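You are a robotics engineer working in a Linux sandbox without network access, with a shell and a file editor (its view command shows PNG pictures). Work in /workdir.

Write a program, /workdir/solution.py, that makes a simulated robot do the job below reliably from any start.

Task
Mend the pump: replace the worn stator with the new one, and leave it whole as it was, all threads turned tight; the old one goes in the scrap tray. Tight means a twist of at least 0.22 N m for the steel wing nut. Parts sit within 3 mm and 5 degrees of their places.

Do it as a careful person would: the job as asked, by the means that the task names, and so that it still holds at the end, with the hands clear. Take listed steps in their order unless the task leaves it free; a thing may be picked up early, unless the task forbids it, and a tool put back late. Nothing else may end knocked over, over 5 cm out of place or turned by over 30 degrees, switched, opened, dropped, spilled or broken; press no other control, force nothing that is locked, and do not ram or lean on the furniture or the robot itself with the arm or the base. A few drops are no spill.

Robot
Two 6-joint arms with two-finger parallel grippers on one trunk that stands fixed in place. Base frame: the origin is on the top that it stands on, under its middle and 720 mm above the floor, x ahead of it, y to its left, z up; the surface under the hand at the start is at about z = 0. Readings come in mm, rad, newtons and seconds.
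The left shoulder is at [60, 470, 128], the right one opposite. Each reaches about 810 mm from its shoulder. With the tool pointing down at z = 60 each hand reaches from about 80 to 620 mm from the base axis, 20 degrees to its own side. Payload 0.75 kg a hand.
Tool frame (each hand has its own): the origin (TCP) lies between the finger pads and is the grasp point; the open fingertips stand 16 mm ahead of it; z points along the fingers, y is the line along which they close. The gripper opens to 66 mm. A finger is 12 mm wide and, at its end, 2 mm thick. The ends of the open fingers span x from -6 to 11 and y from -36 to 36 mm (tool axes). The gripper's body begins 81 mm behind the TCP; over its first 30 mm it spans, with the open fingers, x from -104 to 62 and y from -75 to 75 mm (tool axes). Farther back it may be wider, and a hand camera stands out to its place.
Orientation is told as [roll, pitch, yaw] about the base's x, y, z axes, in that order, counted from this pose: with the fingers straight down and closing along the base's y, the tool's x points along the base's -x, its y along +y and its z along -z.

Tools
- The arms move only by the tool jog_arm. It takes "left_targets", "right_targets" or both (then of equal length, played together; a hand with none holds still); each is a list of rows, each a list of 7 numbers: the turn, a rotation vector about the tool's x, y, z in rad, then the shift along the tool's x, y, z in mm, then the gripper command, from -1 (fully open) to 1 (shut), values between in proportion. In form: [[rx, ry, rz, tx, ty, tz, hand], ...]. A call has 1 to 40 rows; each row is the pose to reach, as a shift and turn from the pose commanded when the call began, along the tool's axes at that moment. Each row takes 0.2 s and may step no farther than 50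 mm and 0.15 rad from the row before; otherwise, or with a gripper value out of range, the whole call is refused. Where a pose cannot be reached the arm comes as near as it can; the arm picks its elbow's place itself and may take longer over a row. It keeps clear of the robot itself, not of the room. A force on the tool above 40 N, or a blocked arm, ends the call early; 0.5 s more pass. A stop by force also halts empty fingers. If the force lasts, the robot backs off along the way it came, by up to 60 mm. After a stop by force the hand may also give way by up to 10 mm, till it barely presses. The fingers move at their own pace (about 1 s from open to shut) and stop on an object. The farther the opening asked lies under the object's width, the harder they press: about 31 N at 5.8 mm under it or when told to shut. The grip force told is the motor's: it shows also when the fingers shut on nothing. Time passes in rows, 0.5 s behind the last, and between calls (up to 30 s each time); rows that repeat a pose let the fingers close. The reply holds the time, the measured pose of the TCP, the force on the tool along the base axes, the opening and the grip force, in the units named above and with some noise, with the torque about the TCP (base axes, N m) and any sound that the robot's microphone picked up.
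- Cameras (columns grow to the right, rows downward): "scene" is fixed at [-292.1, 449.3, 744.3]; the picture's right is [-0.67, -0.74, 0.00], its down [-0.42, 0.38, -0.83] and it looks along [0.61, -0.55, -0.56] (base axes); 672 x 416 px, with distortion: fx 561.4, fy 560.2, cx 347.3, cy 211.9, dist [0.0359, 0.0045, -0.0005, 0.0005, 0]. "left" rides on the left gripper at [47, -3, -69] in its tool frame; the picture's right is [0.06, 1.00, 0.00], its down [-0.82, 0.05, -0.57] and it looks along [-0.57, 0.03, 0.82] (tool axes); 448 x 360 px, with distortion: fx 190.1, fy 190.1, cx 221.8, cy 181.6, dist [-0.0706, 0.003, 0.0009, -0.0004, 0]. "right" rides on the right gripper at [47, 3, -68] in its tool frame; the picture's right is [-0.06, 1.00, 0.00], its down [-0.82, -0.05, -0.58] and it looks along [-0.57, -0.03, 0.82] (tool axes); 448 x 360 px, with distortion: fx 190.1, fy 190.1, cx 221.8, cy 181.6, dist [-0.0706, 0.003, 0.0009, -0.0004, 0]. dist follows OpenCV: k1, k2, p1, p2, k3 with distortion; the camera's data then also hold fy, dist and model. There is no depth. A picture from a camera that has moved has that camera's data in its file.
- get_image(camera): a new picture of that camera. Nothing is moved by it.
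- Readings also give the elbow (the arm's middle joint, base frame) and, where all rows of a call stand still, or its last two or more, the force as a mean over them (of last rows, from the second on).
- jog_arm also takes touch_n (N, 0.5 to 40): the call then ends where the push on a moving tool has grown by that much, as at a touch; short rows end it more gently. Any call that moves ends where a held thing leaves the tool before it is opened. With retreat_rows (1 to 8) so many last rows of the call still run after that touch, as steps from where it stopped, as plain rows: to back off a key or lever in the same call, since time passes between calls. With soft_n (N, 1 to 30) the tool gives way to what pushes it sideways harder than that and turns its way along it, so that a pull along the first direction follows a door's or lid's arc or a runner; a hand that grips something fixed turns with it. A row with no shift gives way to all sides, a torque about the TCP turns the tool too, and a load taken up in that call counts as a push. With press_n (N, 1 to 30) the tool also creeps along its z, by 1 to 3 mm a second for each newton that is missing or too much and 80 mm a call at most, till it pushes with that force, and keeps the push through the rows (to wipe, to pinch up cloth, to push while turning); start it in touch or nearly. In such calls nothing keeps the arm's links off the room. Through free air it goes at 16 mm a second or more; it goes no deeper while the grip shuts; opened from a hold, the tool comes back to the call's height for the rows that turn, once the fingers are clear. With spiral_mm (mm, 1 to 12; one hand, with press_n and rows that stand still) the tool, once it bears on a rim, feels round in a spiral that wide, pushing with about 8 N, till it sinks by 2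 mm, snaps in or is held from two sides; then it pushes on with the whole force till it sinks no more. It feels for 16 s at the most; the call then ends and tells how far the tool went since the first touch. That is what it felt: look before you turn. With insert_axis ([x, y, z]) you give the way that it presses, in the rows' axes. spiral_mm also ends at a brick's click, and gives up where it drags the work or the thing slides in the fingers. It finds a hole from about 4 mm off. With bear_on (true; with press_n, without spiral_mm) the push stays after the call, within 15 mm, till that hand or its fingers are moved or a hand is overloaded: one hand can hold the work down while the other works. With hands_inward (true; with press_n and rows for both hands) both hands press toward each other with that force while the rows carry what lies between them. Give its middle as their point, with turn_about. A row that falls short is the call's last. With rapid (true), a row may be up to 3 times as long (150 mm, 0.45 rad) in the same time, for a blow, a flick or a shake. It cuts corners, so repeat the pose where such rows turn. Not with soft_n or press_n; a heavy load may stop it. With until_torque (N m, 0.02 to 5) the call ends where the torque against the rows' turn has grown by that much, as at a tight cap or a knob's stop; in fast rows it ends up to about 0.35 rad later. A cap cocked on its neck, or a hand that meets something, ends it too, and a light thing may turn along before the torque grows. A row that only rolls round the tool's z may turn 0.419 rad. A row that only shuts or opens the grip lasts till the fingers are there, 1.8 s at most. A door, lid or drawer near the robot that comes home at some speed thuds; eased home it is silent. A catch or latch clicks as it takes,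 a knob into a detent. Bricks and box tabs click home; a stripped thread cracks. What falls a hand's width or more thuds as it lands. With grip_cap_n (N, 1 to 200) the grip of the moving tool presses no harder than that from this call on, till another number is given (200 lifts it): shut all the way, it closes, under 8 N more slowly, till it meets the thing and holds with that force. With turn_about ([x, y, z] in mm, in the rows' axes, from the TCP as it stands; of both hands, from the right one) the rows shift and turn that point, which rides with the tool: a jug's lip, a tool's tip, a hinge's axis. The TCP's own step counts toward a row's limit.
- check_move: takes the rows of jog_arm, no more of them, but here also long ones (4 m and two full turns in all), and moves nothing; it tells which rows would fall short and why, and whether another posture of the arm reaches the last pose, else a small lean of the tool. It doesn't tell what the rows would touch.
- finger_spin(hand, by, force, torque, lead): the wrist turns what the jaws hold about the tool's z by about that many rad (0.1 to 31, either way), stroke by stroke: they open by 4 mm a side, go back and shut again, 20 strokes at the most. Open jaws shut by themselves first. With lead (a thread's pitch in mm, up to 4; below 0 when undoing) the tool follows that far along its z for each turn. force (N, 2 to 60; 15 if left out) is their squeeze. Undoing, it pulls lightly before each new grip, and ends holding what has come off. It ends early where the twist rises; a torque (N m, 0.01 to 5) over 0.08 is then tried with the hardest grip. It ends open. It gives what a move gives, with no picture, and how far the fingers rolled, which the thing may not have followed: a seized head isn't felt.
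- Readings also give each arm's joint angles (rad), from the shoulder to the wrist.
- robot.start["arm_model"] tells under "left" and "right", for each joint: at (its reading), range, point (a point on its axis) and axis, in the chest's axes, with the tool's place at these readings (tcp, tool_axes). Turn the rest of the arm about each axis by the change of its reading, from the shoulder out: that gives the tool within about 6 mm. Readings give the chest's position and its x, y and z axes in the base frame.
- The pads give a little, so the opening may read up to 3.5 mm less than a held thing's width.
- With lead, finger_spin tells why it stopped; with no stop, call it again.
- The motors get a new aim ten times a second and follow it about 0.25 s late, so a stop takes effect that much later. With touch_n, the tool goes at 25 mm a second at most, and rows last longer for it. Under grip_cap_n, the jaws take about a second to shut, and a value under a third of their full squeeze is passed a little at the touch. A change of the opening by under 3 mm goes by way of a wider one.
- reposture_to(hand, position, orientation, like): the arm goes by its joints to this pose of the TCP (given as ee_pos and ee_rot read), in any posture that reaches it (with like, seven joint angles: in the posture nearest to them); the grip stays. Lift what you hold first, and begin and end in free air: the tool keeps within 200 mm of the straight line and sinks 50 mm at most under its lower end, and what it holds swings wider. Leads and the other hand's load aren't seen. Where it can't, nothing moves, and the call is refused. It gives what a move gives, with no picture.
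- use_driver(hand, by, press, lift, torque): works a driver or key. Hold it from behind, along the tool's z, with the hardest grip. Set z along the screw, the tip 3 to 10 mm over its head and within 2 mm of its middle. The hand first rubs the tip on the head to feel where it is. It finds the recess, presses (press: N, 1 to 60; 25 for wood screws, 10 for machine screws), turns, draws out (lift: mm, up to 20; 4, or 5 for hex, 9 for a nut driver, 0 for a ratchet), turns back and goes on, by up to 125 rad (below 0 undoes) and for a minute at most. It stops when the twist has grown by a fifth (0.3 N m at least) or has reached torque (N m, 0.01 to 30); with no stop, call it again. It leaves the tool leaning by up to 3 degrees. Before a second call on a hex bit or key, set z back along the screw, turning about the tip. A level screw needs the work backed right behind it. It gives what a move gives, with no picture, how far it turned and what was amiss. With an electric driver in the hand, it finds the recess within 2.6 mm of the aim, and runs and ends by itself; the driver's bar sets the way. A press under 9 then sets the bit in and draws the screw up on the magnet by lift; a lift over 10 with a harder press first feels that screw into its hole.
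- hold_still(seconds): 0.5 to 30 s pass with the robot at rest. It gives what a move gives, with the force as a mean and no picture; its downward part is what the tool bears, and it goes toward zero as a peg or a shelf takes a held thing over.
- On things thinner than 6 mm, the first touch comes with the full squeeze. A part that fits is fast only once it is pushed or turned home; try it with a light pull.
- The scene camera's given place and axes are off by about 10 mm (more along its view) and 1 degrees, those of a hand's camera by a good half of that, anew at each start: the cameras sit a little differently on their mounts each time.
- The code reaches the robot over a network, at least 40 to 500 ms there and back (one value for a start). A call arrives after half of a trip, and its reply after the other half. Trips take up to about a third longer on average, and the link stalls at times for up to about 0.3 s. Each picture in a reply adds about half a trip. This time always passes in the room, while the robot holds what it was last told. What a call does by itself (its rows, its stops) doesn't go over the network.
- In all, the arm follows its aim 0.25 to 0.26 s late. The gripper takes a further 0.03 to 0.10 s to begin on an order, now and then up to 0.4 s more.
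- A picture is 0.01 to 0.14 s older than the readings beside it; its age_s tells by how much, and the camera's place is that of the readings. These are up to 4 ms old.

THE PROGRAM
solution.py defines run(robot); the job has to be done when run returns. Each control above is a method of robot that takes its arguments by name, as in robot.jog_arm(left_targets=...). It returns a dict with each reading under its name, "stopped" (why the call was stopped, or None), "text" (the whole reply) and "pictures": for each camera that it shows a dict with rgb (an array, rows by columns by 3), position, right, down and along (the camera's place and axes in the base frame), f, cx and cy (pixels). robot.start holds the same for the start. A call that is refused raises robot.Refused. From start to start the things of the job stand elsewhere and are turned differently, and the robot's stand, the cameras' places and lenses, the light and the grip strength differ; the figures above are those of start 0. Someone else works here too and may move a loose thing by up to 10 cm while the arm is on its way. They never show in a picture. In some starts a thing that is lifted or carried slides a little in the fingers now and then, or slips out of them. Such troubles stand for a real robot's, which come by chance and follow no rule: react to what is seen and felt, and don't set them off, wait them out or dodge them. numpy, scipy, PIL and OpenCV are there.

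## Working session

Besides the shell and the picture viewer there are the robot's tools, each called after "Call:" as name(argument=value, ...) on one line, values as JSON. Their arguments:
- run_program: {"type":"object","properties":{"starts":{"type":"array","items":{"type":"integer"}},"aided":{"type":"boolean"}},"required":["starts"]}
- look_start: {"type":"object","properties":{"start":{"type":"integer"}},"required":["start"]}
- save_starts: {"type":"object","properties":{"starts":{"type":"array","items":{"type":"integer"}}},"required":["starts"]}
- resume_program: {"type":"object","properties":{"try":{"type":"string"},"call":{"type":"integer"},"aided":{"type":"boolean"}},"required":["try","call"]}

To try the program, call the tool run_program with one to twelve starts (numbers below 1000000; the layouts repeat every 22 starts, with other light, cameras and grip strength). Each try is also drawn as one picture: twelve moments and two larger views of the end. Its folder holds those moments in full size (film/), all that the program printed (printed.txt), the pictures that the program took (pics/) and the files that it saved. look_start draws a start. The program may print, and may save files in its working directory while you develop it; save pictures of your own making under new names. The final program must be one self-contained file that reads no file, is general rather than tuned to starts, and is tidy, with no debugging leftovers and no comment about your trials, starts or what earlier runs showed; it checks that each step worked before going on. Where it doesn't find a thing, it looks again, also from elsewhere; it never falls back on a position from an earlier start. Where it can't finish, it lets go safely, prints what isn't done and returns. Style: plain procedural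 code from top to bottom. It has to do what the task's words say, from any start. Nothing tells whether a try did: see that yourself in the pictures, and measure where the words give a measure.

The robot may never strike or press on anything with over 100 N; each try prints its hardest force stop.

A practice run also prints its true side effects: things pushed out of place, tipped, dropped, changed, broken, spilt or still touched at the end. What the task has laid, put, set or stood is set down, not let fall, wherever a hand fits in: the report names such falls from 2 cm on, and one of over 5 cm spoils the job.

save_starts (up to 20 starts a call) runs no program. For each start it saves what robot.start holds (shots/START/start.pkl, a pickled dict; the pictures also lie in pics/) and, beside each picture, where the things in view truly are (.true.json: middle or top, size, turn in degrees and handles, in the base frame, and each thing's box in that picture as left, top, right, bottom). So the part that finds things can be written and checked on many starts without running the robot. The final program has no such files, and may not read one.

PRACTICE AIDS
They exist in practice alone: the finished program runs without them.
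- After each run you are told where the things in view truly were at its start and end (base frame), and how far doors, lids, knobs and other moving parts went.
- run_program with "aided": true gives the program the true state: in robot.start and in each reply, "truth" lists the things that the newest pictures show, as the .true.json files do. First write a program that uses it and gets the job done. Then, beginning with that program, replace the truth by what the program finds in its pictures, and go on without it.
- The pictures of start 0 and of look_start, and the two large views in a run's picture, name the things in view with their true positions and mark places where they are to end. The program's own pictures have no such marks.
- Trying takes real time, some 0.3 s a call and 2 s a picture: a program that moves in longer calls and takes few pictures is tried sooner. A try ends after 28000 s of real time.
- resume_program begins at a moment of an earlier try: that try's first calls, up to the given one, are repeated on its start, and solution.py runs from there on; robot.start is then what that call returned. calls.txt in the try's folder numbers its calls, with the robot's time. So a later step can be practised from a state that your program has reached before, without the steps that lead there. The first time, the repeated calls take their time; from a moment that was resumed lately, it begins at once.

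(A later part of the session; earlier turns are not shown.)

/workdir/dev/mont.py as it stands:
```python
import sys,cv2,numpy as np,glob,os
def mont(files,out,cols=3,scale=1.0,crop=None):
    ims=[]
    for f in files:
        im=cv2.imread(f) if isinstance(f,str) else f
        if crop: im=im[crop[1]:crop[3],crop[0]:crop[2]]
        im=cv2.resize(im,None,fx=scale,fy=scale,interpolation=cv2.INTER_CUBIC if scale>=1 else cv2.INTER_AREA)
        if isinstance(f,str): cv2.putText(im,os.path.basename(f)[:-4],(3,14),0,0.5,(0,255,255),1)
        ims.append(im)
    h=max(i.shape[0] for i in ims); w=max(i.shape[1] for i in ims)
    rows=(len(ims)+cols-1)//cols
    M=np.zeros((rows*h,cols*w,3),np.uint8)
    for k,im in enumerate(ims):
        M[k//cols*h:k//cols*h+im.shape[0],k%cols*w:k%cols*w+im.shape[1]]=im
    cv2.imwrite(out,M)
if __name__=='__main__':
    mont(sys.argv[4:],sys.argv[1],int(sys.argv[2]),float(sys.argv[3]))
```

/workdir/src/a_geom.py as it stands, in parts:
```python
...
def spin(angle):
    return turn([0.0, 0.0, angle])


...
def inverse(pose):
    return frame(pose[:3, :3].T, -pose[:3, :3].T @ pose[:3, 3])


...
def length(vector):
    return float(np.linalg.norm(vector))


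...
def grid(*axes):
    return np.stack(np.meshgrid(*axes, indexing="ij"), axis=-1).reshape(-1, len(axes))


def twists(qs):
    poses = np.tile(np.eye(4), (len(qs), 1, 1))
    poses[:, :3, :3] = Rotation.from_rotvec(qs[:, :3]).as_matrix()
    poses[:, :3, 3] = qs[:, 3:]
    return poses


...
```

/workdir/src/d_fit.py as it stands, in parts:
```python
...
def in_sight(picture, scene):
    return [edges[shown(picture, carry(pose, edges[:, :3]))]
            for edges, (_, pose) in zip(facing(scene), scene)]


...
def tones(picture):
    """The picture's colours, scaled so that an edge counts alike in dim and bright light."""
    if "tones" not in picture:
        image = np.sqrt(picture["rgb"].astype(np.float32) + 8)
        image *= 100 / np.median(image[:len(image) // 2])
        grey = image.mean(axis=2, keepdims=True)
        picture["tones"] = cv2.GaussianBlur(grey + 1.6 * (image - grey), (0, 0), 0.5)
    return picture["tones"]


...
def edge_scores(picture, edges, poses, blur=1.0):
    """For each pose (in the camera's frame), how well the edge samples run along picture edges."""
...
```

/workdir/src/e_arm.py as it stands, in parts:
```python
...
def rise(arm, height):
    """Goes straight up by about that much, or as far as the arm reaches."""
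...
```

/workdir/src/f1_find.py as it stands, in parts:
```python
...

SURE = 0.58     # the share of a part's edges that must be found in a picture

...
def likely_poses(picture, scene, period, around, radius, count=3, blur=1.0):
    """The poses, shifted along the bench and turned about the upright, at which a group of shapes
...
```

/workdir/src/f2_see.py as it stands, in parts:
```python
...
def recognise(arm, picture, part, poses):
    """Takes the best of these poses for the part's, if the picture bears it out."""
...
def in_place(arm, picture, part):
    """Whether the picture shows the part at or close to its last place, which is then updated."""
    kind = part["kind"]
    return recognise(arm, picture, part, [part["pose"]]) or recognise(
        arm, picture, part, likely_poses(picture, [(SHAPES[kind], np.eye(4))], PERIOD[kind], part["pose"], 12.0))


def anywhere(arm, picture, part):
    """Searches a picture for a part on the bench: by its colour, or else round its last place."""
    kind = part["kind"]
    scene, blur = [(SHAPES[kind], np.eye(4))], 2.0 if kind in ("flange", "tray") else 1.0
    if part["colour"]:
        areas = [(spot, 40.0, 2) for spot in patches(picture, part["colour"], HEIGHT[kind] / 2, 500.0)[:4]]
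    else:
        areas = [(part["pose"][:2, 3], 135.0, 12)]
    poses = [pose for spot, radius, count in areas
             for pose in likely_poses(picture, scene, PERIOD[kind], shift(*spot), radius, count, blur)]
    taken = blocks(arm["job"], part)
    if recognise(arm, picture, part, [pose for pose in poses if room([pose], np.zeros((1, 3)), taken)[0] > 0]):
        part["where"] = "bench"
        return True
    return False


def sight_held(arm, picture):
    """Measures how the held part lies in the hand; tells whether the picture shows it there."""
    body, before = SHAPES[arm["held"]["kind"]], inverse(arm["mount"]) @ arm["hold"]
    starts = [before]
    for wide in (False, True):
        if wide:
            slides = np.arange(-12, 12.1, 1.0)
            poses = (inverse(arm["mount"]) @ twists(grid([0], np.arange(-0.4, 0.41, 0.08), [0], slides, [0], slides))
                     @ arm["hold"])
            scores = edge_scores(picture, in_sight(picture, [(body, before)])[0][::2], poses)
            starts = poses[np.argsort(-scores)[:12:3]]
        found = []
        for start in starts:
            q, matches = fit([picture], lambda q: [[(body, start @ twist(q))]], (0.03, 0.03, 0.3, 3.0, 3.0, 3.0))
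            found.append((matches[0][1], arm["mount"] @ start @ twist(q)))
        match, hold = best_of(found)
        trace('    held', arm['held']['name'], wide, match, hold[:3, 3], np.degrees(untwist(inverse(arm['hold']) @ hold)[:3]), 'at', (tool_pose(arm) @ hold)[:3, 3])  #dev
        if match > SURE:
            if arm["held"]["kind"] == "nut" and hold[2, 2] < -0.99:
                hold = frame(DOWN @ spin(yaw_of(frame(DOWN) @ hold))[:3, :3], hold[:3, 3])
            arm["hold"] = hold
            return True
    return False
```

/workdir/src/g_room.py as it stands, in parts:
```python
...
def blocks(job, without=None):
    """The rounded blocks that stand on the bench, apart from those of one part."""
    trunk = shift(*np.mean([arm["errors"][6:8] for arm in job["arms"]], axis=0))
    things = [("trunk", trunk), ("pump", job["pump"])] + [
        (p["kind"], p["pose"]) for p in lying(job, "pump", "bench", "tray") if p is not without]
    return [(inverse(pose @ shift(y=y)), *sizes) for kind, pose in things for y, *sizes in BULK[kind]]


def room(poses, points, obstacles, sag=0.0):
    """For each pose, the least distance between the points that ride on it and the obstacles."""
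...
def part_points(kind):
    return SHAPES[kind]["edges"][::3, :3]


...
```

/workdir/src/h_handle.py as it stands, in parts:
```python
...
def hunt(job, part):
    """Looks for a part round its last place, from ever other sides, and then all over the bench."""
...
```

```bash
cd /workdir; cat src/g_room.py src/h_handle.py
```

```text
# ---------------------------------------------------------------- room to move

SAG = 8.0           # how far below its aim a travelling hand may hang
WRIST_LIMIT = 2.6


def blocks(job, without=None):
    """The rounded blocks that stand on the bench, apart from those of one part."""
    trunk = shift(*np.mean([arm["errors"][6:8] for arm in job["arms"]], axis=0))
    things = [("trunk", trunk), ("pump", job["pump"])] + [
        (p["kind"], p["pose"]) for p in lying(job, "pump", "bench", "tray") if p is not without]
    return [(inverse(pose @ shift(y=y)), *sizes) for kind, pose in things for y, *sizes in BULK[kind]]


def room(poses, points, obstacles, sag=0.0):
    """For each pose, the least distance between the points that ride on it and the obstacles."""
    poses = np.array(poses, np.float32)
    least = np.full(len(poses), np.inf)
    for back, half_x, half_y, rounding, top in obstacles:
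        local = back.astype(np.float32) @ poses
        x, y, z = (local[:, :3, :3] @ points.T.astype(np.float32) + local[:, :3, 3:]).transpose(1, 0, 2)
        beside = np.hypot(np.maximum(np.abs(x) - half_x, 0), np.maximum(np.abs(y) - half_y, 0)) - rounding
        above = z - top - sag
        apart = np.hypot(np.maximum(beside, 0), np.maximum(above, 0)) + np.minimum(np.maximum(beside, above), 0)
        least = np.minimum(least, apart.min(axis=1))
    return least


def part_points(kind):
    return SHAPES[kind]["edges"][::3, :3]


def halfway(arm, start, end, t):
    """The pose at the share t of the way, with the wrist kept within its range."""
    sweep = (wrap(bearing(arm, end[:3, 3]) - bearing(arm, start[:3, 3]))
             - wrist_for(arm, end) + wrist_for(arm, start))
    swing = untwist(inverse(spin(sweep) @ start) @ end)[:3]
    return frame((spin(sweep * t) @ start @ turn(swing * t))[:3, :3], start[:3, 3] + t * (end[:3, 3] - start[:3, 3]))


def raised(arm, pose, height):
    """The pose lifted to that height, or as near to it as the arm reaches."""
    wrist = carry(pose, [0, 0, -HAND_LENGTH]) - shoulder(arm)
    headroom = np.sqrt(max(STRETCH ** 2 - length(wrist[:2]) ** 2, 0)) - wrist[2]
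    return shift(z=max(min(height - pose[2, 3], headroom), 0)) @ pose


def route_cost(arm, stops, points, obstacles):
    poses, spans = [], []
    for start, end in zip(stops, stops[1:]):
        span = length(end[:3, 3] - start[:3, 3]) + 60 * length(gap(start, end)[:3])
        count = int(span / 18) + 1
        poses += [halfway(arm, start, end, (k + 0.5) / count) for k in range(count)]
        spans += [span / count] * count
    tight = np.maximum(28 - room(poses, points, obstacles, SAG), 0)
    low = np.maximum(25 - np.array([carry(pose, points)[:, 2].min() for pose in poses]), 0)
    far = np.maximum([-slack(arm, pose) for pose in poses], 0)
    return float(spans @ (1 + (tight / 8) ** 3 + (low / 8) ** 3 + far ** 2))


def steer(arm, goal):
    """Takes the hand, with what it holds, to the goal by a way that keeps clear of things."""
    job = arm["job"]
    points, obstacles = hand_points(opening_of(arm)), blocks(job)
    if arm["held"]:
        points = np.vstack([points, carry(arm["hold"], part_points(arm["held"]["kind"]))])
    for _ in range(3):
        start = tool_pose(arm)
        routes = [[start, goal]]
        for height in range(60, 301, 40):
            first, last = raised(arm, start, height), raised(arm, goal, height)
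            routes.append([start, first, last, goal])
            for place in carry(job["pump"], grid([-125, 125], [-110, 0, 110], [0])):
                middle = frame(halfway(arm, first, last, 0.5)[:3, :3], place)
                routes.append([start, first, raised(arm, middle, height), last, goal])
        stops = min(routes, key=lambda stops: route_cost(arm, stops, points, obstacles))
        trace('    travel', arm['name'], *[s[:3, 3] for s in stops], 'head', np.degrees(heading_of(goal)), 'room', min(room([halfway(arm, a, b, t) for a, b in zip(stops, stops[1:]) for t in np.linspace(0, 1, 20)], points, obstacles)))  #dev
        stopped = move(arm, *[shift(z=5) @ b for a, b in zip(stops, stops[1:]) if length(gap(a, b)) > 0.01])
        check_hold(arm)
        if not stopped:
            return
        rise(arm, 25)
    raise Unfinished(f"the {arm['name']} arm's way is blocked")


def resting_pose(arm):
    return pointing(arm["points"][1] + [170, -170 * arm["side"], 170], -1.2 * arm["side"])


def travel(arm, goal):
    """Steers a hand to the goal, after the other has made way."""
    other, arm["job"]["working"] = arm["job"]["working"], arm
    if other is not None and other is not arm:
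        steer(other, resting_pose(other))
    steer(arm, goal)


def ease(arm, poses, opening, rise, without=None):
    """How well these tool poses suit: room round the fingers, reach to spare when raised by rise,
    and a wrist near its middle."""
    wrists = np.abs([wrist_for(arm, pose) for pose in poses])
    spare = np.array([slack(arm, shift(z=rise) @ pose) for pose in poses])
    return (np.minimum(room(poses, hand_points(opening), blocks(arm["job"], without)), 22)
            - 1.5 * wrists - 100 * (wrists > WRIST_LIMIT) + 3 * np.minimum(spare, 0) + 0.2 * np.minimum(spare, 25))


def parking_place(arm):
    """A place near the pump where the held part can be set down and taken up again."""
    job, kind = arm["job"], arm["held"]["kind"]
    spots = twists(grid([0], [0], [0], np.arange(-180, 181, 12), np.arange(-240, 241, 12), [0]))
    obstacles, found = blocks(job), []
    for yaw in np.arange(12) * np.pi / 6:
        places = job["pump"] @ spots @ spin(yaw)
        reach = np.array([slack(arm, shift(z=70) @ place @ inverse(arm["hold"])) for place in places])
        places = places[(reach > 0) & (reach < 280)]
        free = room(places, part_points(kind)[::3], obstacles)
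        scores = np.minimum(free, 45) - 0.12 * np.linalg.norm(places[:, :2, 3] - job["pump"][:2, 3], axis=1)
        chosen = np.argsort(-scores)[:120]
        scores = scores[chosen] + ease(arm, places[chosen] @ inverse(arm["hold"]), APPROACH[kind], 70)
        found += [(score, place) for score, place, k in zip(scores, places[chosen], chosen) if free[k] > 12]
    if not found:
        raise Unfinished(f"there is no room to set the {arm['held']['name']} down")
    return best_of(found)[1]
# ---------------------------------------------------------------- picking and placing

# How far above a part's underside the fingertips take it, and the opening before and at the grip.
GRIP_HEIGHT = {"nut": 3.5, "ring": 5.5, "stator": 54.0, "flange": 24.0}
APPROACH = {"nut": 32.0, "ring": 66.0, "stator": 66.0, "flange": 52.0}
WIDTH = {"nut": 14.3, "ring": 50.8, "stator": 51.0, "flange": 31.2}


class Unfinished(Exception):
    """The job cannot go on."""


class Lost(Exception):
    """A part has left the hand."""


def holds(arm, kind):
    return abs(opening_of(arm) - WIDTH[kind]) < 3.5


def check_hold(arm):
    if arm["held"] and not holds(arm, arm["held"]["kind"]):
        raise Lost()


def take(arm, part):
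    arm["held"], arm["hold"] = part, inverse(tool_pose(arm)) @ part["pose"]
    part["where"] = "hand"


def let_go(arm, where):
    part, arm["held"] = arm["held"], None
    part["pose"], part["where"] = level(tool_pose(arm) @ arm["hold"]), where
    set_jaws(arm, APPROACH[part["kind"]], rows=1)


def seat_of(job, part):
    return job["pump"] @ shift(0, part["rod"], SEAT[part["kind"]])


def grasp_pose(part, heading, lean=0.0):
    ahead = 0.0 if part["kind"] == "nut" else FINGERTIP[0]
    place = carry(part["pose"], [0, 0, GRIP_HEIGHT[part["kind"]]])
    return pointing(place, heading, lean) @ shift(-ahead, 0, -FINGERTIP[2])


def clear_by(part):
    """How far the hand rises from its grip until the fingertips are well above the part."""
    top = HEIGHT[part["kind"]] if part["where"] != "pump" else max(
        HEIGHT[part["kind"]], ROD_TOP - part["pose"][2, 3])
    return top - GRIP_HEIGHT[part["kind"]] + 22


def grasp_heading(arm, part, lean):
    """The best heading to take a part by: a nut along its wings, the flange across its length."""
    kind = part["kind"]
    turns = {"nut": [-0.5, 0.5], "flange": np.arange(12) / 6}.get(kind, np.arange(24) / 12)
    headings = yaw_of(part["pose"]) + np.pi * np.array(turns)
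    scores = ease(arm, [grasp_pose(part, h, lean) for h in headings], APPROACH[kind], clear_by(part), part)
    if kind == "flange":
        scores -= 12 * np.abs(np.sin(np.pi * turns))
    return headings[scores.argmax()]


def view_pose(arm, place, aside=0.0, height=250.0):
    """A pose from which the hand's camera sees this place of the bench, ahead of the fingers."""
    heading = bearing(arm, place) + aside
    for back in range(20, 400, 10):
        pose = pointing([place[0] - back * np.cos(heading), place[1] - back * np.sin(heading), height], heading)
        if slack(arm, pose) > 5:
            break
    return pose


def nearest_arm(job, place):
    return min(job["arms"], key=lambda arm: length(shoulder(arm)[:2] - place[:2]))


def hunt(job, part):
    """Looks for a part round its last place, from ever other sides, and then all over the bench."""
    places = [job["pump"][:3, 3] + [x, y, 0] for y in (200, 330, -200, -330) for x in (-70, 70)]
    views = [(place, 0.0) for place in places]
    if part["pose"] is not None:
        views = [(part["pose"][:3, 3], aside) for aside in (0.0, 1.2, -1.2)] + views
    for place, aside in views:
        arm = nearest_arm(job, place)
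        travel(arm, view_pose(arm, place, aside))
        if anywhere(arm, look(arm), part):
            return
    raise Unfinished(f"the {part['name']} is not to be found")


def reach_for(arm, part, lean=0.0):
    """Brings the open fingers round a part and shuts them; tells whether they hold it."""
    kind, expected = part["kind"], part["pose"][:3, 3]
    heading = grasp_heading(arm, part, lean)
    set_jaws(arm, APPROACH[kind], rows=1)
    travel(arm, shift(z=clear_by(part) + 6) @ grasp_pose(part, heading, lean))
    for height in (clear_by(part) - 14, 0.0):
        picture, yaw = look(arm), yaw_of(part["pose"])
        if not in_place(arm, picture, part):
            if not anywhere(arm, picture, part):
                hunt(arm["job"], part)
            return False
        heading += wrap(yaw_of(part["pose"]) - yaw, np.pi) if PERIOD[kind] else 0.0
        if length(part["pose"][:3, 3] - expected) > 25:
            return False
        left = lower(arm, shift(z=height) @ grasp_pose(part, heading, lean))
    trace('    at grip', miss_of(arm, grasp_pose(part, heading, lean)), truth_of(arm, part))  #dev
    if -3.5 < left < 3.5 and miss_of(arm, grasp_pose(part, heading, lean))[0] < 3.5:
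        set_jaws(arm, 0, rows=1)
        if holds(arm, kind):
            return True
        set_jaws(arm, APPROACH[kind], rows=1)
    rise(arm, clear_by(part))
    return False


def lift_out(arm, height):
    """Raises the held part until its underside is at that height, and measures its hold."""
    rise(arm, height - (tool_pose(arm) @ arm["hold"])[2, 3])
    check_hold(arm)
    if not sight_held(arm, look(arm)):
        raise Unfinished(f"the {arm['held']['name']} is not seen in the hand")


def pick(arm, part, lean=0.0):
    for _ in range(6):
        if reach_for(arm, part, lean):
            height = ENTRY[part["kind"]] + 16 if part["where"] == "pump" else 30.0
            take(arm, part)
            return lift_out(arm, height)
    raise Unfinished(f"the {part['name']} could not be gripped")


def carrying(arm, place):
    """The tool's pose with the held part at this place."""
    return place @ inverse(arm["hold"])


def best_turn(arm, place, rise):
    """The place, turned as suits the hand best as far as the held part's shape allows."""
    kind = arm["held"]["kind"]
    turns = np.arange(0, 2 * np.pi - 0.01, PERIOD[kind] or np.pi / 12)
    scores = ease(arm, [carrying(arm, place @ spin(t)) for t in turns], APPROACH[kind], rise)
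    scores[0] += 10 if PERIOD[kind] else 0
    return place @ spin(turns[scores.argmax()])


def check_grip(arm):
    """Takes new bearings and measures the hold again, as a part may slide in the fingers."""
    picture = look(arm)
    check_hold(arm)
    if not sight_held(arm, picture):
        raise Unfinished(f"the {arm['held']['name']} is not seen in the hand")
    return picture


def set_down(arm, place, where):
    """Stands the held part at this place, which it is above, and takes the hand off it."""
    part = arm["held"]
    left = lower(arm, carrying(arm, place), beyond=12.0)
    check_hold(arm)
    trace('    set down', left, truth_of(arm, part))  #dev
    if abs(left) > 7:
        rise(arm, 30)
        return False
    let_go(arm, where)
    rise(arm, clear_by(part))
    return True


def park(arm):
    """Sets the held part down on a free spot of the bench."""
    part = arm["held"]
    for _ in range(3):
        place = parking_place(arm)
        travel(arm, shift(z=40) @ carrying(arm, place))
        check_grip(arm)
        if set_down(arm, place, "bench"):
            if not in_place(arm, look(arm), part):
                hunt(arm["job"], part)
            return
    raise Unfinished(f"the {part['name']} could not be set down")


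def scrap(arm, tray):
    """Stands the held stator in the middle of the tray."""
    part = arm["held"]
    for _ in range(5):
        expected = tray["pose"][:3, 3]
        place = best_turn(arm, tray["pose"] @ shift(z=4), 80)
        travel(arm, shift(z=80) @ carrying(arm, place))
        picture = check_grip(arm)
        if not in_place(arm, picture, tray) and not anywhere(arm, picture, tray):
            hunt(arm["job"], tray)
        elif length(tray["pose"][:3, 3] - expected) < 12 and set_down(arm, place, "tray"):
            if not in_place(arm, look(arm), part):
                raise Unfinished(f"the {part['name']} is not seen in the tray")
            return
    raise Unfinished(f"the {part['name']} could not be put in the tray")


# Where to try next, from the aim, when a part has come down on the rim of the rotor or a rod.
FEELING = [(0, 0), (0, 0), (1.5, 0), (-1.5, 0), (0, 1.5), (0, -1.5), (2, 2), (-2, -2), (2, -2), (-2, 2)]


def enter(arm, place, depth, limit):
    """Feeds the held part onto the rotor or the rods above the place, down to the height depth.
    Tells whether it got more than 2 mm past their ends."""
    entry = ENTRY[arm["held"]["kind"]]

    def at(height, aside=(0, 0)):
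        return carrying(arm, shift(*aside, height - place[2, 3]) @ place)

    travel(arm, at(entry + 32))
    for aside in FEELING:
        check_grip(arm)
        lower(arm, at(entry + 12, aside))
        check_grip(arm)
        left = lower(arm, at(depth, aside), limit, beyond=4.0)
        check_hold(arm)
        trace('    enter', aside, depth + left, miss_of(arm, at(depth)), truth_of(arm, arm['held']))  #dev
        if depth + left < entry - 2:
            return True
        rise(arm, entry + 28 - depth - left)
    return False


def fit_on(arm):
    """Puts the held part in its place on the pump."""
    job, part = arm["job"], arm["held"]
    seat = seat_of(job, part)
    place = best_turn(arm, seat, ENTRY[part["kind"]] + 32 - seat[2, 3])
    if not enter(arm, place, seat[2, 3], 7.0):
        raise Unfinished(f"the {part['name']} does not go on")
    for limit in (7.0, 12.0, 18.0):
        if miss_of(arm, carrying(arm, place))[1] > 2.0:
            lower(arm, carrying(arm, place), limit, beyond=3.0)
    check_hold(arm)
    let_go(arm, "pump")
    part["pose"] = seat @ spin(yaw_of(inverse(seat) @ part["pose"]))
    rise(arm, clear_by(part))
    if not seated(arm, look(arm), part):
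        raise Unfinished(f"the {part['name']} does not sit in its place")


def seated(arm, picture, part):
    if not recognise(arm, picture, part, [part["pose"]]):
        return False
    offset = inverse(seat_of(arm["job"], part)) @ part["pose"]
    trace('    seated', offset[:3, 3], truth_of(arm, part))  #dev
    return length(offset[:3, 3]) < 3.0
```

```bash
cd /workdir; cat src/i_nuts.py src/j_job.py; cat dev/lib.py dev/x2.py; cat /tmp/t4.py
```

```text
# ---------------------------------------------------------------- the wing nuts
# The fingers hold a nut by its hub, with the wings between them, and turn it by half turns.

PITCH = 1.25
STROKE_OPENING = 46.0       # wide enough to pass the wings, narrow enough to pass the spigot
THREAD_END = 147.5          # the height of a nut's underside where it leaves the thread


def fingertip_height(arm):
    return tool_pose(arm)[2, 3] - FINGERTIP[2]


def regrip(arm, end, start, height):
    """Opens, rolls back from end to start and shuts on the hub of a nut at that height."""
    sink = 0.6 * np.clip(fingertip_height(arm) - GRIP_HEIGHT["nut"] - height, -3, 3)
    return [(end, 0, STROKE_OPENING)] + [(start, sink, STROKE_OPENING)] * 3 + [(start, sink, 0)], sink


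def held_fast(arm):
    """Pulls lightly at the gripped nut; tells whether the thread holds it."""
    start, aim = fingertip_height(arm), arm["aim"]
    for pull in range(4, 41, 3):
        play(arm, [shift(z=pull) @ aim] * 2)
        trace('      tug', pull, fingertip_height(arm) - start, push(arm), opening_of(arm))  #dev
        if push(arm) < arm["free_push"] - 8:
            play(arm, [shift(z=pull - 8) @ aim] * 2)
            return True
        if fingertip_height(arm) > start + 4.5:
            break
    return False


def unscrew(arm, nut):
    """Undoes a nut and lifts it off its rod."""
    for _ in range(4):
        if not reach_for(arm, nut):
            continue
        arm["free_push"] = 0.0
        height, end = nut["pose"][2, 3], max(wrist(arm) - 2.0, -2.9)
        roll(arm, [(end, 0, 0)])
        for _ in range(18):
            trace('    stroke', height, fingertip_height(arm), opening_of(arm), reading(arm, 'contact_force'), reading(arm, 'wrist_torque')[2] * 10, truth_of(arm, nut))  #dev
            if not holds(arm, "nut") or (height > THREAD_END - 1.5 and not held_fast(arm)):
                break
            marks, sink = regrip(arm, end, end + np.pi, height)
            roll(arm, marks + [(end, sink - PITCH / 2, 0)])
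            height += PITCH / 2
        nut["pose"] = shift(*seat_of(arm["job"], nut)[:2, 3], THREAD_END) @ spin(heading_of(tool_pose(arm)) + np.pi / 2)
        take(arm, nut)
        arm["hold"][:3, 3] = [0, 0, FINGERTIP[2] + GRIP_HEIGHT["nut"]]
        return lift_out(arm, ROD_TOP + 20)
    raise Unfinished(f"the {nut['name']} could not be undone")


def start_thread(arm):
    """Sets the held nut on its rod and turns it until the thread holds it."""
    job, nut = arm["job"], arm["held"]
    rod = seat_of(job, nut)
    for _ in range(4):
        heading = bearing(arm, rod[:3, 3]) + 0.9
        place = shift(*rod[:3, 3]) @ spin(yaw_of(pointing([0, 0, 0], heading) @ arm["hold"]))
        if not enter(arm, place, THREAD_END, 7.0):
            break
        roll(arm, [(2.7, 0.7, 0)], pace=0.3)
        if held_fast(arm):
            nut["where"], arm["held"] = "turning", None
            return
        rise(arm, 20)
    raise Unfinished(f"the {nut['name']} does not take the thread")


def tighten(arm, nut):
    height, end = THREAD_END - 0.6, 2.7
    start = end - np.pi
    for stroke in range(16):
        marks, sink = regrip(arm, end, start, height)
        roll(arm, marks)
        if stroke < 9:
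            stopped = roll(arm, [(end, PITCH / 2, 0)], until_torque=0.25)
            trace('    tstroke', height, fingertip_height(arm), opening_of(arm), reading(arm, 'contact_force'), reading(arm, 'wrist_torque')[2] * 10, stopped, truth_of(arm, nut))  #dev
            if stopped:
                trace(arm['job']['reply']['text'])
                break
        else:
            for angle in np.linspace(start, end, 33)[1:]:
                roll(arm, [(angle, PITCH / 64, 0)])
                twist_now = reading(arm, 'wrist_torque')[2]
                trace('    tstep', stroke, angle, 'J7 %.3f' % reading(arm, 'joint angles')[6], fingertip_height(arm), opening_of(arm), reading(arm, 'contact_force'), twist_now, truth_of(arm, nut))  #dev
                if abs(twist_now) > 0.45:
                    break
            if abs(twist_now) > 0.45:
                break
        height -= PITCH / 2
    roll(arm, [(wrist(arm) - 0.08, 0, 0), (wrist(arm) - 0.08, 0, 32)])
    nut["where"], nut["pose"] = "pump", seat_of(arm["job"], nut) @ spin(heading_of(tool_pose(arm)) + np.pi / 2)
    rise(arm, clear_by(nut))
    in_place(arm, look(arm), nut)
# ---------------------------------------------------------------- the job

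def new_part(name, kind, colour=None, where=None, rod=0.0):
    return {"name": name, "kind": kind, "colour": colour, "where": where, "rod": rod, "pose": None}


def locate_pump(job):
    """Finds the pump with all cameras, moving the hands to other views if none shows it."""
    scene = [(SHAPES["pump"], np.eye(4))] + [
        (SHAPES[p["kind"]], shift(0, p["rod"], SEAT[p["kind"]])) for p in lying(job, "pump")]
    for offset in ([0, 0], [-60, -90], [80, -90], [0, 120]):
        for arm in job["arms"]:
            move(arm, shift(offset[0], offset[1] * arm["side"], 20) @ resting_pose(arm))
        pictures = [hand_picture(arm) for arm in job["arms"]] + [photograph(job, "scene")]
        cameras = [find_pump(picture, scene) for picture in pictures]
        found = [k for k, camera in enumerate(cameras) if camera is not None]
        if found:
            break
    else:
        raise Unfinished("the pump is not to be found")
    yaws = [yaw_of(pictures[k]["camera"] @ inverse(cameras[k])) for k in found]
    yaw = np.average(yaws, weights=np.array([1, 1, 20])[found])
    places = [pictures[k]["camera"][:3, 3] - carry(spin(yaw), cameras[k][:3, 3]) for k in found]
    job["pump"] = shift(*np.average(places, axis=0, weights=np.array([3, 3, 1])[found])[:2]) @ spin(yaw)
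    trace('pump', found, job['pump'][:3, 3], np.degrees(yaw))  #dev
    for part in lying(job, "pump"):
        part["pose"] = seat_of(job, part)
    for arm, camera in zip(job["arms"], cameras):
        if camera is not None:
            learn(arm, job["pump"] @ camera @ inverse(arm["mount"]))
        move(arm, resting_pose(arm))


def survey(job):
    """Calibrates the hands' cameras and the arms, and finds the things of the job."""
    for arm in job["arms"]:
        found = [calibrate_mount(arm)]
        if found[0][0] < 0.8:
            move(arm, shift(z=20) @ resting_pose(arm) @ spin(-0.7 * arm["side"]))
            found.append(calibrate_mount(arm))
        match, arm["mount"] = best_of(found)
        trace('mount', arm['name'], *[m for m, _ in found], arm['mount'][:3, 3])  #dev
        if match < 0.6:
            raise Unfinished(f"the {arm['name']} camera does not see its fingers")
    locate_pump(job)
    loose = [job["parts"]["new"], job["parts"]["tray"]]
    for arm in job["arms"]:
        pump = job["pump"][:3, 3]
        for aside, back in ((0.0, 190), (0.9, 150), (-0.9, 150), (0.0, 110)):
            heading = bearing(arm, pump) + aside
            place = pump - back * np.array([np.cos(heading), np.sin(heading), 0])
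            travel(arm, raised(arm, pointing(place + [0, 0, 150], heading), 265))
            picture = look(arm)
            for part in loose:
                if part["pose"] is None:
                    anywhere(arm, picture, part)
        if len(arm["fixes"]) < 3:
            raise Unfinished(f"the {arm['name']} hand does not see the pump")
    for part in loose:
        if part["pose"] is None:
            hunt(job, part)


def lean_for(arm, part):
    """How far the hand must lean to hold a stator over the rotor."""
    above = dict(part, pose=arm["job"]["pump"] @ shift(z=ROTOR_TOP + 34))
    heading = bearing(arm, above["pose"][:3, 3])
    for lean in (0.0, 0.1, 0.16, 0.22, 0.28):
        if slack(arm, grasp_pose(above, heading + 0.3, lean)) > 4:
            break
    return lean


def steps_of(job):
    parts = job["parts"]
    tray_arm = nearest_arm(job, parts["tray"]["pose"][:3, 3])
    new_arm_ = nearest_arm(job, parts["new"]["pose"][:3, 3])
    nut_arm = lambda n: nearest_arm(job, seat_of(job, parts[n])[:3, 3])
    steps = []
    for n in ("left nut", "right nut"):
        steps += [lambda n=n: unscrew(nut_arm(n), parts[n]), lambda n=n: park(nut_arm(n))]
    for n in ("flange", "ring"):
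        steps += [lambda n=n: pick(tray_arm, parts[n]), lambda: park(tray_arm)]
    steps += [lambda: pick(tray_arm, parts["worn"], lean_for(tray_arm, parts["worn"])), lambda: scrap(tray_arm, parts["tray"])]
    steps += [lambda: pick(new_arm_, parts["new"], lean_for(new_arm_, parts["new"])), lambda: fit_on(new_arm_)]
    for n in ("ring", "flange"):
        steps += [lambda n=n: pick(tray_arm, parts[n]), lambda: fit_on(tray_arm)]
    for n in ("right nut", "left nut"):
        steps += [lambda n=n: pick(nut_arm(n), parts[n]), lambda n=n: start_thread(nut_arm(n)), lambda n=n: tighten(nut_arm(n), parts[n])]
    steps += [lambda: steer(job["working"], resting_pose(job["working"]))]
    return steps


def new_job(robot):
    job = {"robot": robot, "reply": robot.start, "working": None}
    job["arms"] = [new_arm(job, "left"), new_arm(job, "right")]
    job["parts"] = {"worn": new_part("worn stator", "stator", None, "pump"),
                    "ring": new_part("seal ring", "ring", "red", "pump"),
                    "flange": new_part("outlet flange", "flange", None, "pump"),
                    "left nut": new_part("left wing nut", "nut", None, "pump", ROD_Y),
                    "right nut": new_part("right wing nut", "nut", None, "pump", -ROD_Y),
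                    "new": new_part("new stator", "stator", "yellow"),
                    "tray": new_part("scrap tray", "tray", "blue")}
    return job
import glob,os,pickle,sys,json
def trace(*a):
    import numpy as np
    def g(v):
        if isinstance(v,(float,np.floating)): return f'{v:.2f}'
        if isinstance(v,(np.ndarray,tuple)): return '['+' '.join(f'{x:.1f}' for x in np.ravel(v))+']'
        return str(v)
    print(*[g(v) for v in a],flush=True)
def keep_picture(arm,picture): pass
for _f in sorted(glob.glob('/workdir/src/*.py')):
    exec(compile(open(_f).read(),_f,'exec'))
np.set_printoptions(suppress=True,precision=2,linewidth=200)
sys.path.insert(0,'/workdir/dev')
from mont import mont
def draw(picture,scene,scale=3,crop=None,cols=((0,0,255),(255,0,0),(0,160,0),(255,0,255),(0,200,200),(255,255,0),(0,128,255))):
    im=cv2.resize(picture['rgb'][:,:,::-1].copy(),None,fx=scale,fy=scale,interpolation=cv2.INTER_CUBIC)
    seen=in_sight(picture,scene); allp=[]
    for k,((b,T),e) in enumerate(zip(scene,seen)):
        if not len(e): continue
        px=project(picture,carry(T,e[:,:3])); allp.append(px)
        for u,v in (px+0.5)*scale-0.5: cv2.circle(im,(int(round(u*16)),int(round(v*16))),16,cols[k%len(cols)],-1,cv2.LINE_AA,4)
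    if crop and allp:
        a=np.vstack(allp); c=(a.min(0)+a.max(0))/2*scale
        w,h=crop; x0=int(np.clip(c[0]-w/2,0,im.shape[1]-w)); y0=int(np.clip(c[1]-h/2,0,im.shape[0]-h))
        im=im[y0:y0+h,x0:x0+w]
    return im
def loadpic(path):
    d=json.load(open(path[:-4]+'.json')); d['rgb']=cv2.imread(path)[:,:,::-1].copy(); return d
import os
os.environ['OMP_NUM_THREADS']='1'; os.environ['OPENBLAS_NUM_THREADS']='1'
exec(open('/workdir/dev/lib.py').read())
PL=[]
def keep_picture(arm,picture):
    PL.append(dict(t=arm['job']['reply']['time_s'],hand=arm['name'],camera=picture['camera'],mount=arm['mount'],opening=opening_of(arm),hold=arm['hold'] if arm['held'] else None,held=arm['held'] and arm['held']['name'],
       pump=arm['job']['pump'],parts={k:dict(p) for k,p in arm['job']['parts'].items()},pic={k:v for k,v in picture.items() if k in('rgb','f','fy','cx','cy','dist','camera','blind')}))
def truth_of(arm,part):
    tr=[t for t in arm['job']['reply'].get('truth') or [] if part['name'].split()[-1] in t['name'] and 'centre' in t and (part['kind']!='stator' or t['name']==part['name'])]
    if not tr: return ''
    t=min(tr,key=lambda t:length(np.array(t['centre'])-tool_pose(arm)[:3,3]))
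    return f"T{[int(v) for v in t['centre'][:2]]} foot {t['foot_top_z'][0]:.0f} yaw {t['yaw']:.0f} tilt {t['tilt']}"
def save(job,name):
    r=job.pop('robot'); rp=job['reply']; job['reply']={k:v for k,v in rp.items() if k!='pictures'}
    pickle.dump(job,open(name,'wb')); job['robot']=r; job['reply']=rp
def drive(robot,resume=None,last=99):
    try:
        if robot.start.get('time_s',1)==0 and 'arm_model' in robot.start and resume is None:
            job=new_job(robot); survey(job); first=0
        else:
            job=pickle.load(open(resume[0],'rb')); job['robot']=robot; first=resume[1]
            if 'left_ee_pos' in robot.start: job['reply']=robot.start
        for k,step in enumerate(steps_of(job)):
            if k<first: continue
            if k>last: break
            save(job,f'state_{k}.pkl'); trace('STEP',k,'time',job['reply']['time_s'])
            step()
        trace('DONE',job['reply']['time_s'])
    except Exception as e:
        import traceback; traceback.print_exc(file=sys.stdout)
    pickle.dump(PL,open('pl.pkl','wb'))
import os; os.environ['OPENBLAS_NUM_THREADS']='1'
exec(open('/workdir/dev/lib.py').read())
trace=lambda *a:None
a=pickle.load(open('runs/019_start2/pl.pkl','rb')); b=pickle.load(open('runs/019_start0/pl.pkl','rb'))
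def width(t):
    g=np.hypot(cv2.Sobel(t,cv2.CV_32F,1,0),cv2.Sobel(t,cv2.CV_32F,0,1))/8
    rng=cv2.morphologyEx(t,cv2.MORPH_GRADIENT,np.ones((7,7))); m=(rng>45)&(g>=0.95*cv2.dilate(g,np.ones((3,3))))
    return np.median(rng[m]/g[m])
def mk(gain,w0):
    def tones(picture):
        if "tones" not in picture:
            image = np.sqrt(picture["rgb"].astype(np.float32) + 8)
            image *= 100 / np.median(image[:len(image) // 2])
            grey = image.mean(axis=2, keepdims=True)
            t=cv2.GaussianBlur(grey + 1.6 * (image - grey), (0, 0), 0.5)
            ex=max(width(t.mean(2))**2-w0**2,0)/(2*np.pi)
            picture["tones"]=t+np.float32(gain*ex)*(t-cv2.GaussianBlur(t,(0,0),1.0))
        return picture["tones"]
    return tones
for gain,w0 in ((0,2),(1.5,2.2),(3,2.2),(3,1.9),(5,2.1)):
    tones=mk(gain,w0); print('gain',gain,w0)
    for L in (a,b):
        res=[];nn=[];ff=[];ws=[]
        for l in (L[0],L[1],L[2],L[3],L[5],L[8],L[9]):
            p=dict(l['pic']); ws.append(width(tones(p).mean(2))); job=dict(pump=l['pump'],parts=L[0]['parts']); arm=dict(job=job,held=None,mount=l['mount'])
            res.append(sight_pump(arm,p,False)[0])
            nut=job['parts']['left nut']; h=screens(arm,p,others(job,nut))
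            nn.append(match_part(p,nut,nut['pose'],h)[0])
            ff.append(max(match_part(p,nut,nut['pose']@spin(y),h,(0.001,0.001,0.05,.3,.3,.5))[0] for y in (0.7,1.2,1.57,-1.2,-.7)))
        p=dict(L[3]['pic']); fb=[match_part(p,nut,T,h[:0])[0] for T in likely_poses(p,[(SHAPES['nut'],np.eye(4))],np.pi,shift(160,120),45,count=3)]
        print('  w',np.array(ws)[[0,4]],'pump',np.array(res),'nut',np.array(nn),'wrong yaw',np.array(ff),'false',np.array(fb))
```

```bash
cd /workdir; python3 - <<'E'
import re
def sub(f,a,b):
    s=open(f).read(); assert a in s,(f,a); open(f,'w').write(s.replace(a,b))
sub('src/d_fit.py','''def tones(picture):
    """The picture's colours, scaled so that an edge counts alike in dim and bright light."""
''','''def edge_width(grey):
    """How many pixels the strong edges of an image take to rise."""
    slope = np.hypot(cv2.Sobel(grey, cv2.CV_32F, 1, 0), cv2.Sobel(grey, cv2.CV_32F, 0, 1)) / 8
    span = cv2.morphologyEx(grey, cv2.MORPH_GRADIENT, np.ones((7, 7)))
    strong = (span > 45) & (slope > 0.95 * cv2.dilate(slope, np.ones((3, 3))))
    return float(np.median(span[strong] / slope[strong])) if strong.sum() > 20 else 0.0


def tones(picture):
    """The picture's colours, evened out so that an edge counts alike in any light and focus."""
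''')
sub('src/d_fit.py','''        picture["tones"] = cv2.GaussianBlur(grey + 1.6 * (image - grey), (0, 0), 0.5)
''','''        image = cv2.GaussianBlur(grey + 1.6 * (image - grey), (0, 0), 0.5)
        sharpening = float(np.clip(0.48 * (edge_width(image.mean(axis=2)) ** 2 - 4.8), 0, 4))
        picture["tones"] = image + sharpening * (image - cv2.GaussianBlur(image, (0, 0), 1.0))
''')
sub('src/f1_find.py','SURE = 0.58 ','SURE = 0.6 ')
sub('src/f2_see.py','''            slides = np.arange(-12, 12.1, 1.0)
            poses = (inverse(arm["mount"]) @ twists(grid([0], np.arange(-0.4, 0.41, 0.08), [0], slides, [0], slides))
                     @ arm["hold"])
            scores = edge_scores(picture, in_sight(picture, [(body, before)])[0][::2], poses)
            starts = poses[np.argsort(-scores)[:12:3]]
''','''            slides = np.arange(-12, 12.1, 1.0)
            slips = inverse(arm["mount"]) @ twists(grid([0], np.arange(-0.4, 0.41, 0.08), [0], slides, [0], slides))
            starts = []
            for yaw in np.arange(-0.6, 0.61, 0.15) if PERIOD[arm["held"]["kind"]] else [0.0]:
                poses = slips @ arm["hold"] @ spin(yaw)
                scores = edge_scores(picture, in_sight(picture, [(body, before @ spin(yaw))])[0][::2], poses)
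                starts += [(scores[k], poses[k]) for k in np.argsort(-scores)[:12:3]]
            starts = [pose for _, pose in sorted(starts, key=lambda entry: -entry[0])[:5]]
''')
E
cat runs/019_start0/printed.txt | tail -42; cat dev/pv.py
```

```text
    look left False 0.76 [0.1 -0.1 -0.0] [-0.2 -0.5 -0.4]
    recognise left wing nut 1 0.66 [274.2 66.8 140.1] 0.47
      lower [0.7 11.2] F [1.4 -1.3 1.5] borne -0.10
      lower [0.9 5.7] F [0.2 -0.9 1.1] borne -0.45
      lower [0.9 2.3] F [-0.2 -1.8 1.3] borne -0.20
      lower [0.8 2.1] F [0.4 0.2 1.0] borne -0.40
      lower [0.8 1.2] F [0.4 0.3 0.2] borne -1.20
      lower [0.3 -0.2] F [0.1 0.0 0.9] borne -0.40
    at grip [0.3 -0.2] T[277, 62] foot 140 yaw -90 tilt 0
    stroke 140.05 143.61 13.80 [-1.0 0.5 1.6] -0.70 T[277, 62] foot 140 yaw -3 tilt 0
    stroke 140.68 143.74 13.70 [-0.2 0.9 4.8] -0.80 T[277, 62] foot 141 yaw 178 tilt 0
    stroke 141.30 143.53 13.70 [-1.7 0.3 0.0] -0.60 T[277, 62] foot 141 yaw -2 tilt 0
    stroke 141.93 143.73 13.70 [-0.3 -0.5 0.9] -0.50 T[277, 62] foot 142 yaw 178 tilt 0
    stroke 142.55 144.91 13.70 [0.2 -0.6 0.0] -0.40 T[277, 62] foot 143 yaw -2 tilt 0
    stroke 143.18 145.52 13.70 [-0.4 -1.9 0.0] -0.10 T[277, 62] foot 143 yaw 179 tilt 0
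    stroke 143.80 146.22 13.70 [-0.6 0.2 -0.3] -0.40 T[277, 62] foot 144 yaw -1 tilt 0
    stroke 144.43 146.91 13.80 [-0.8 -1.3 -0.3] -0.80 T[277, 62] foot 145 yaw 179 tilt 0
    stroke 145.05 148.81 13.80 [-1.5 -0.2 1.4] -0.50 T[277, 62] foot 145 yaw -1 tilt 0
    stroke 145.68 149.61 13.90 [-1.1 -1.3 -0.8] -0.50 T[277, 62] foot 146 yaw 179 tilt 0
    stroke 146.30 150.02 13.90 [-0.3 -1.1 -0.4] -0.50 T[277, 62] foot 146 yaw -1 tilt 0
      tug 4 0.08 -6.20 13.90
      tug 7 0.08 -8.70 13.90
    stroke 146.93 148.29 13.90 [-0.8 -0.5 0.0] -0.70 T[277, 62] foot 147 yaw 179 tilt 0
      tug 4 -0.00 -6.30 13.90
      tug 7 0.09 -9.10 13.90
    stroke 147.55 147.40 13.80 [-0.5 -2.4 1.4] -0.20 T[277, 62] foot 148 yaw -1 tilt 1
      tug 4 0.69 -1.10 13.80
      tug 7 2.94 -1.00 13.80
      tug 10 5.24 -1.90 13.80
    look left False 0.79 [0.1 0.1 -0.2] [-1.2 -1.2 0.1]
    held left wing nut False 0.19 [0.4 0.1 22.4] [0.0 -0.3 -2.6] at [272.4 68.3 168.0]
    held left wing nut True 0.32 [-12.4 0.2 30.1] [-8.7 -0.1 -0.9] at [283.8 73.9 160.2]
Traceback (most recent call last):
  File "<string>", line 27, in drive
  File "/workdir/src/j_job.py", line 81, in <lambda>
    steps += [lambda n=n: unscrew(nut_arm(n), parts[n]), lambda n=n: park(nut_arm(n))]
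                          ~~~~~~~^^^^^^^^^^^^^^^^^^^^^^
  File "/workdir/src/i_nuts.py", line 51, in unscrew
    return lift_out(arm, ROD_TOP + 20)
  File "/workdir/src/h_handle.py", line 124, in lift_out
    raise Unfinished(f"the {arm['held']['name']} is not seen in the hand")
<run_path>.Unfinished: the left wing nut is not seen in the hand
# view stored looks with overlays: pv.py run k1 k2 ...
exec(open('/workdir/dev/lib.py').read())
PL=pickle.load(open(f'/workdir/runs/{sys.argv[1]}/pl.pkl','rb'))
print([(k,l['t'],l['hand'][0]) for k,l in enumerate(PL)])
ims=[]
for k in sys.argv[2:]:
    l=PL[int(k)]; p=l['pic']
    sc=[(SHAPES['pump'],l['pump'])]+[(SHAPES[q['kind']],q['pose']) for q in l['parts'].values() if q['where'] in('pump','bench','tray')]
    sc=viewed(p,sc)
    if l['held']: sc.append((SHAPES[[q for q in l['parts'].values() if q['name']==l['held']][0]['kind']],inverse(l['mount'])@l['hold']))
    im=draw(p,sc,2); cv2.putText(im,f"{k} t={l['t']}",(5,20),0,0.7,(0,255,255),2); ims.append(im)
if ims: mont(ims,'/tmp/m.png',2,1.0)
```

```bash
cd /workdir; python3 - <<'E'
def sub(f,a,b):
    s=open(f).read(); assert a in s,(f,a); open(f,'w').write(s.replace(a,b))
sub('src/f2_see.py','''    kind = part["kind"]
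    return recognise(arm, picture, part, [part["pose"]]) or recognise(
        arm, picture, part, likely_poses(picture, [(SHAPES[kind], np.eye(4))], PERIOD[kind], part["pose"], 12.0))
''','''    kind, radius = part["kind"], 1.0 if part["where"] == "pump" else 12.0
    return recognise(arm, picture, part, [part["pose"]]) or recognise(
        arm, picture, part, likely_poses(picture, [(SHAPES[kind], np.eye(4))], PERIOD[kind], part["pose"], radius))
''')
sub('src/f2_see.py','''    taken = blocks(arm["job"], part)
    if recognise(arm, picture, part, [pose for pose in poses if room([pose], np.zeros((1, 3)), taken)[0] > 0]):
''','''    taken = blocks(arm["job"], part)
    poses = [pose for pose in poses if room([pose], part_points(kind), taken)[0] > -3
             and all(length(pose[:2, 3] - spot) > 12 for spot in part["not_at"])]
    if recognise(arm, picture, part, poses):
''')
sub('src/j_job.py','''"rod": rod, "pose": None}''','''"rod": rod,
            "pose": None, "not_at": []}''')
sub('src/h_handle.py','''        if not in_place(arm, picture, part):
            if not anywhere(arm, picture, part):
                hunt(arm["job"], part)
            return False
        heading +=''','''        if not in_place(arm, picture, part) and part["where"] != "pump":
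            find_again(arm, picture, part)
            return False
        heading +=''')
sub('src/h_handle.py','''def reach_for(arm''','''def find_again(arm, picture, part):
    """Searches for a part that the picture does not show in its place."""
    part["not_at"] = part["not_at"][-2:] + [part["pose"][:2, 3]] if part["missed"] else []
    part["missed"] = True
    if not anywhere(arm, picture, part):
        hunt(arm["job"], part)


def reach_for(arm''')
sub('src/j_job.py','''"not_at": []}''','''"missed": False, "not_at": []}''')
sub('src/h_handle.py','''    part["where"] = "hand"
''','''    part.update(where="hand", missed=False, not_at=[])
''')
E
cat solution.py
```

```text
exec(open('/workdir/dev/x2.py').read())
def run(robot):
    drive(robot)
```

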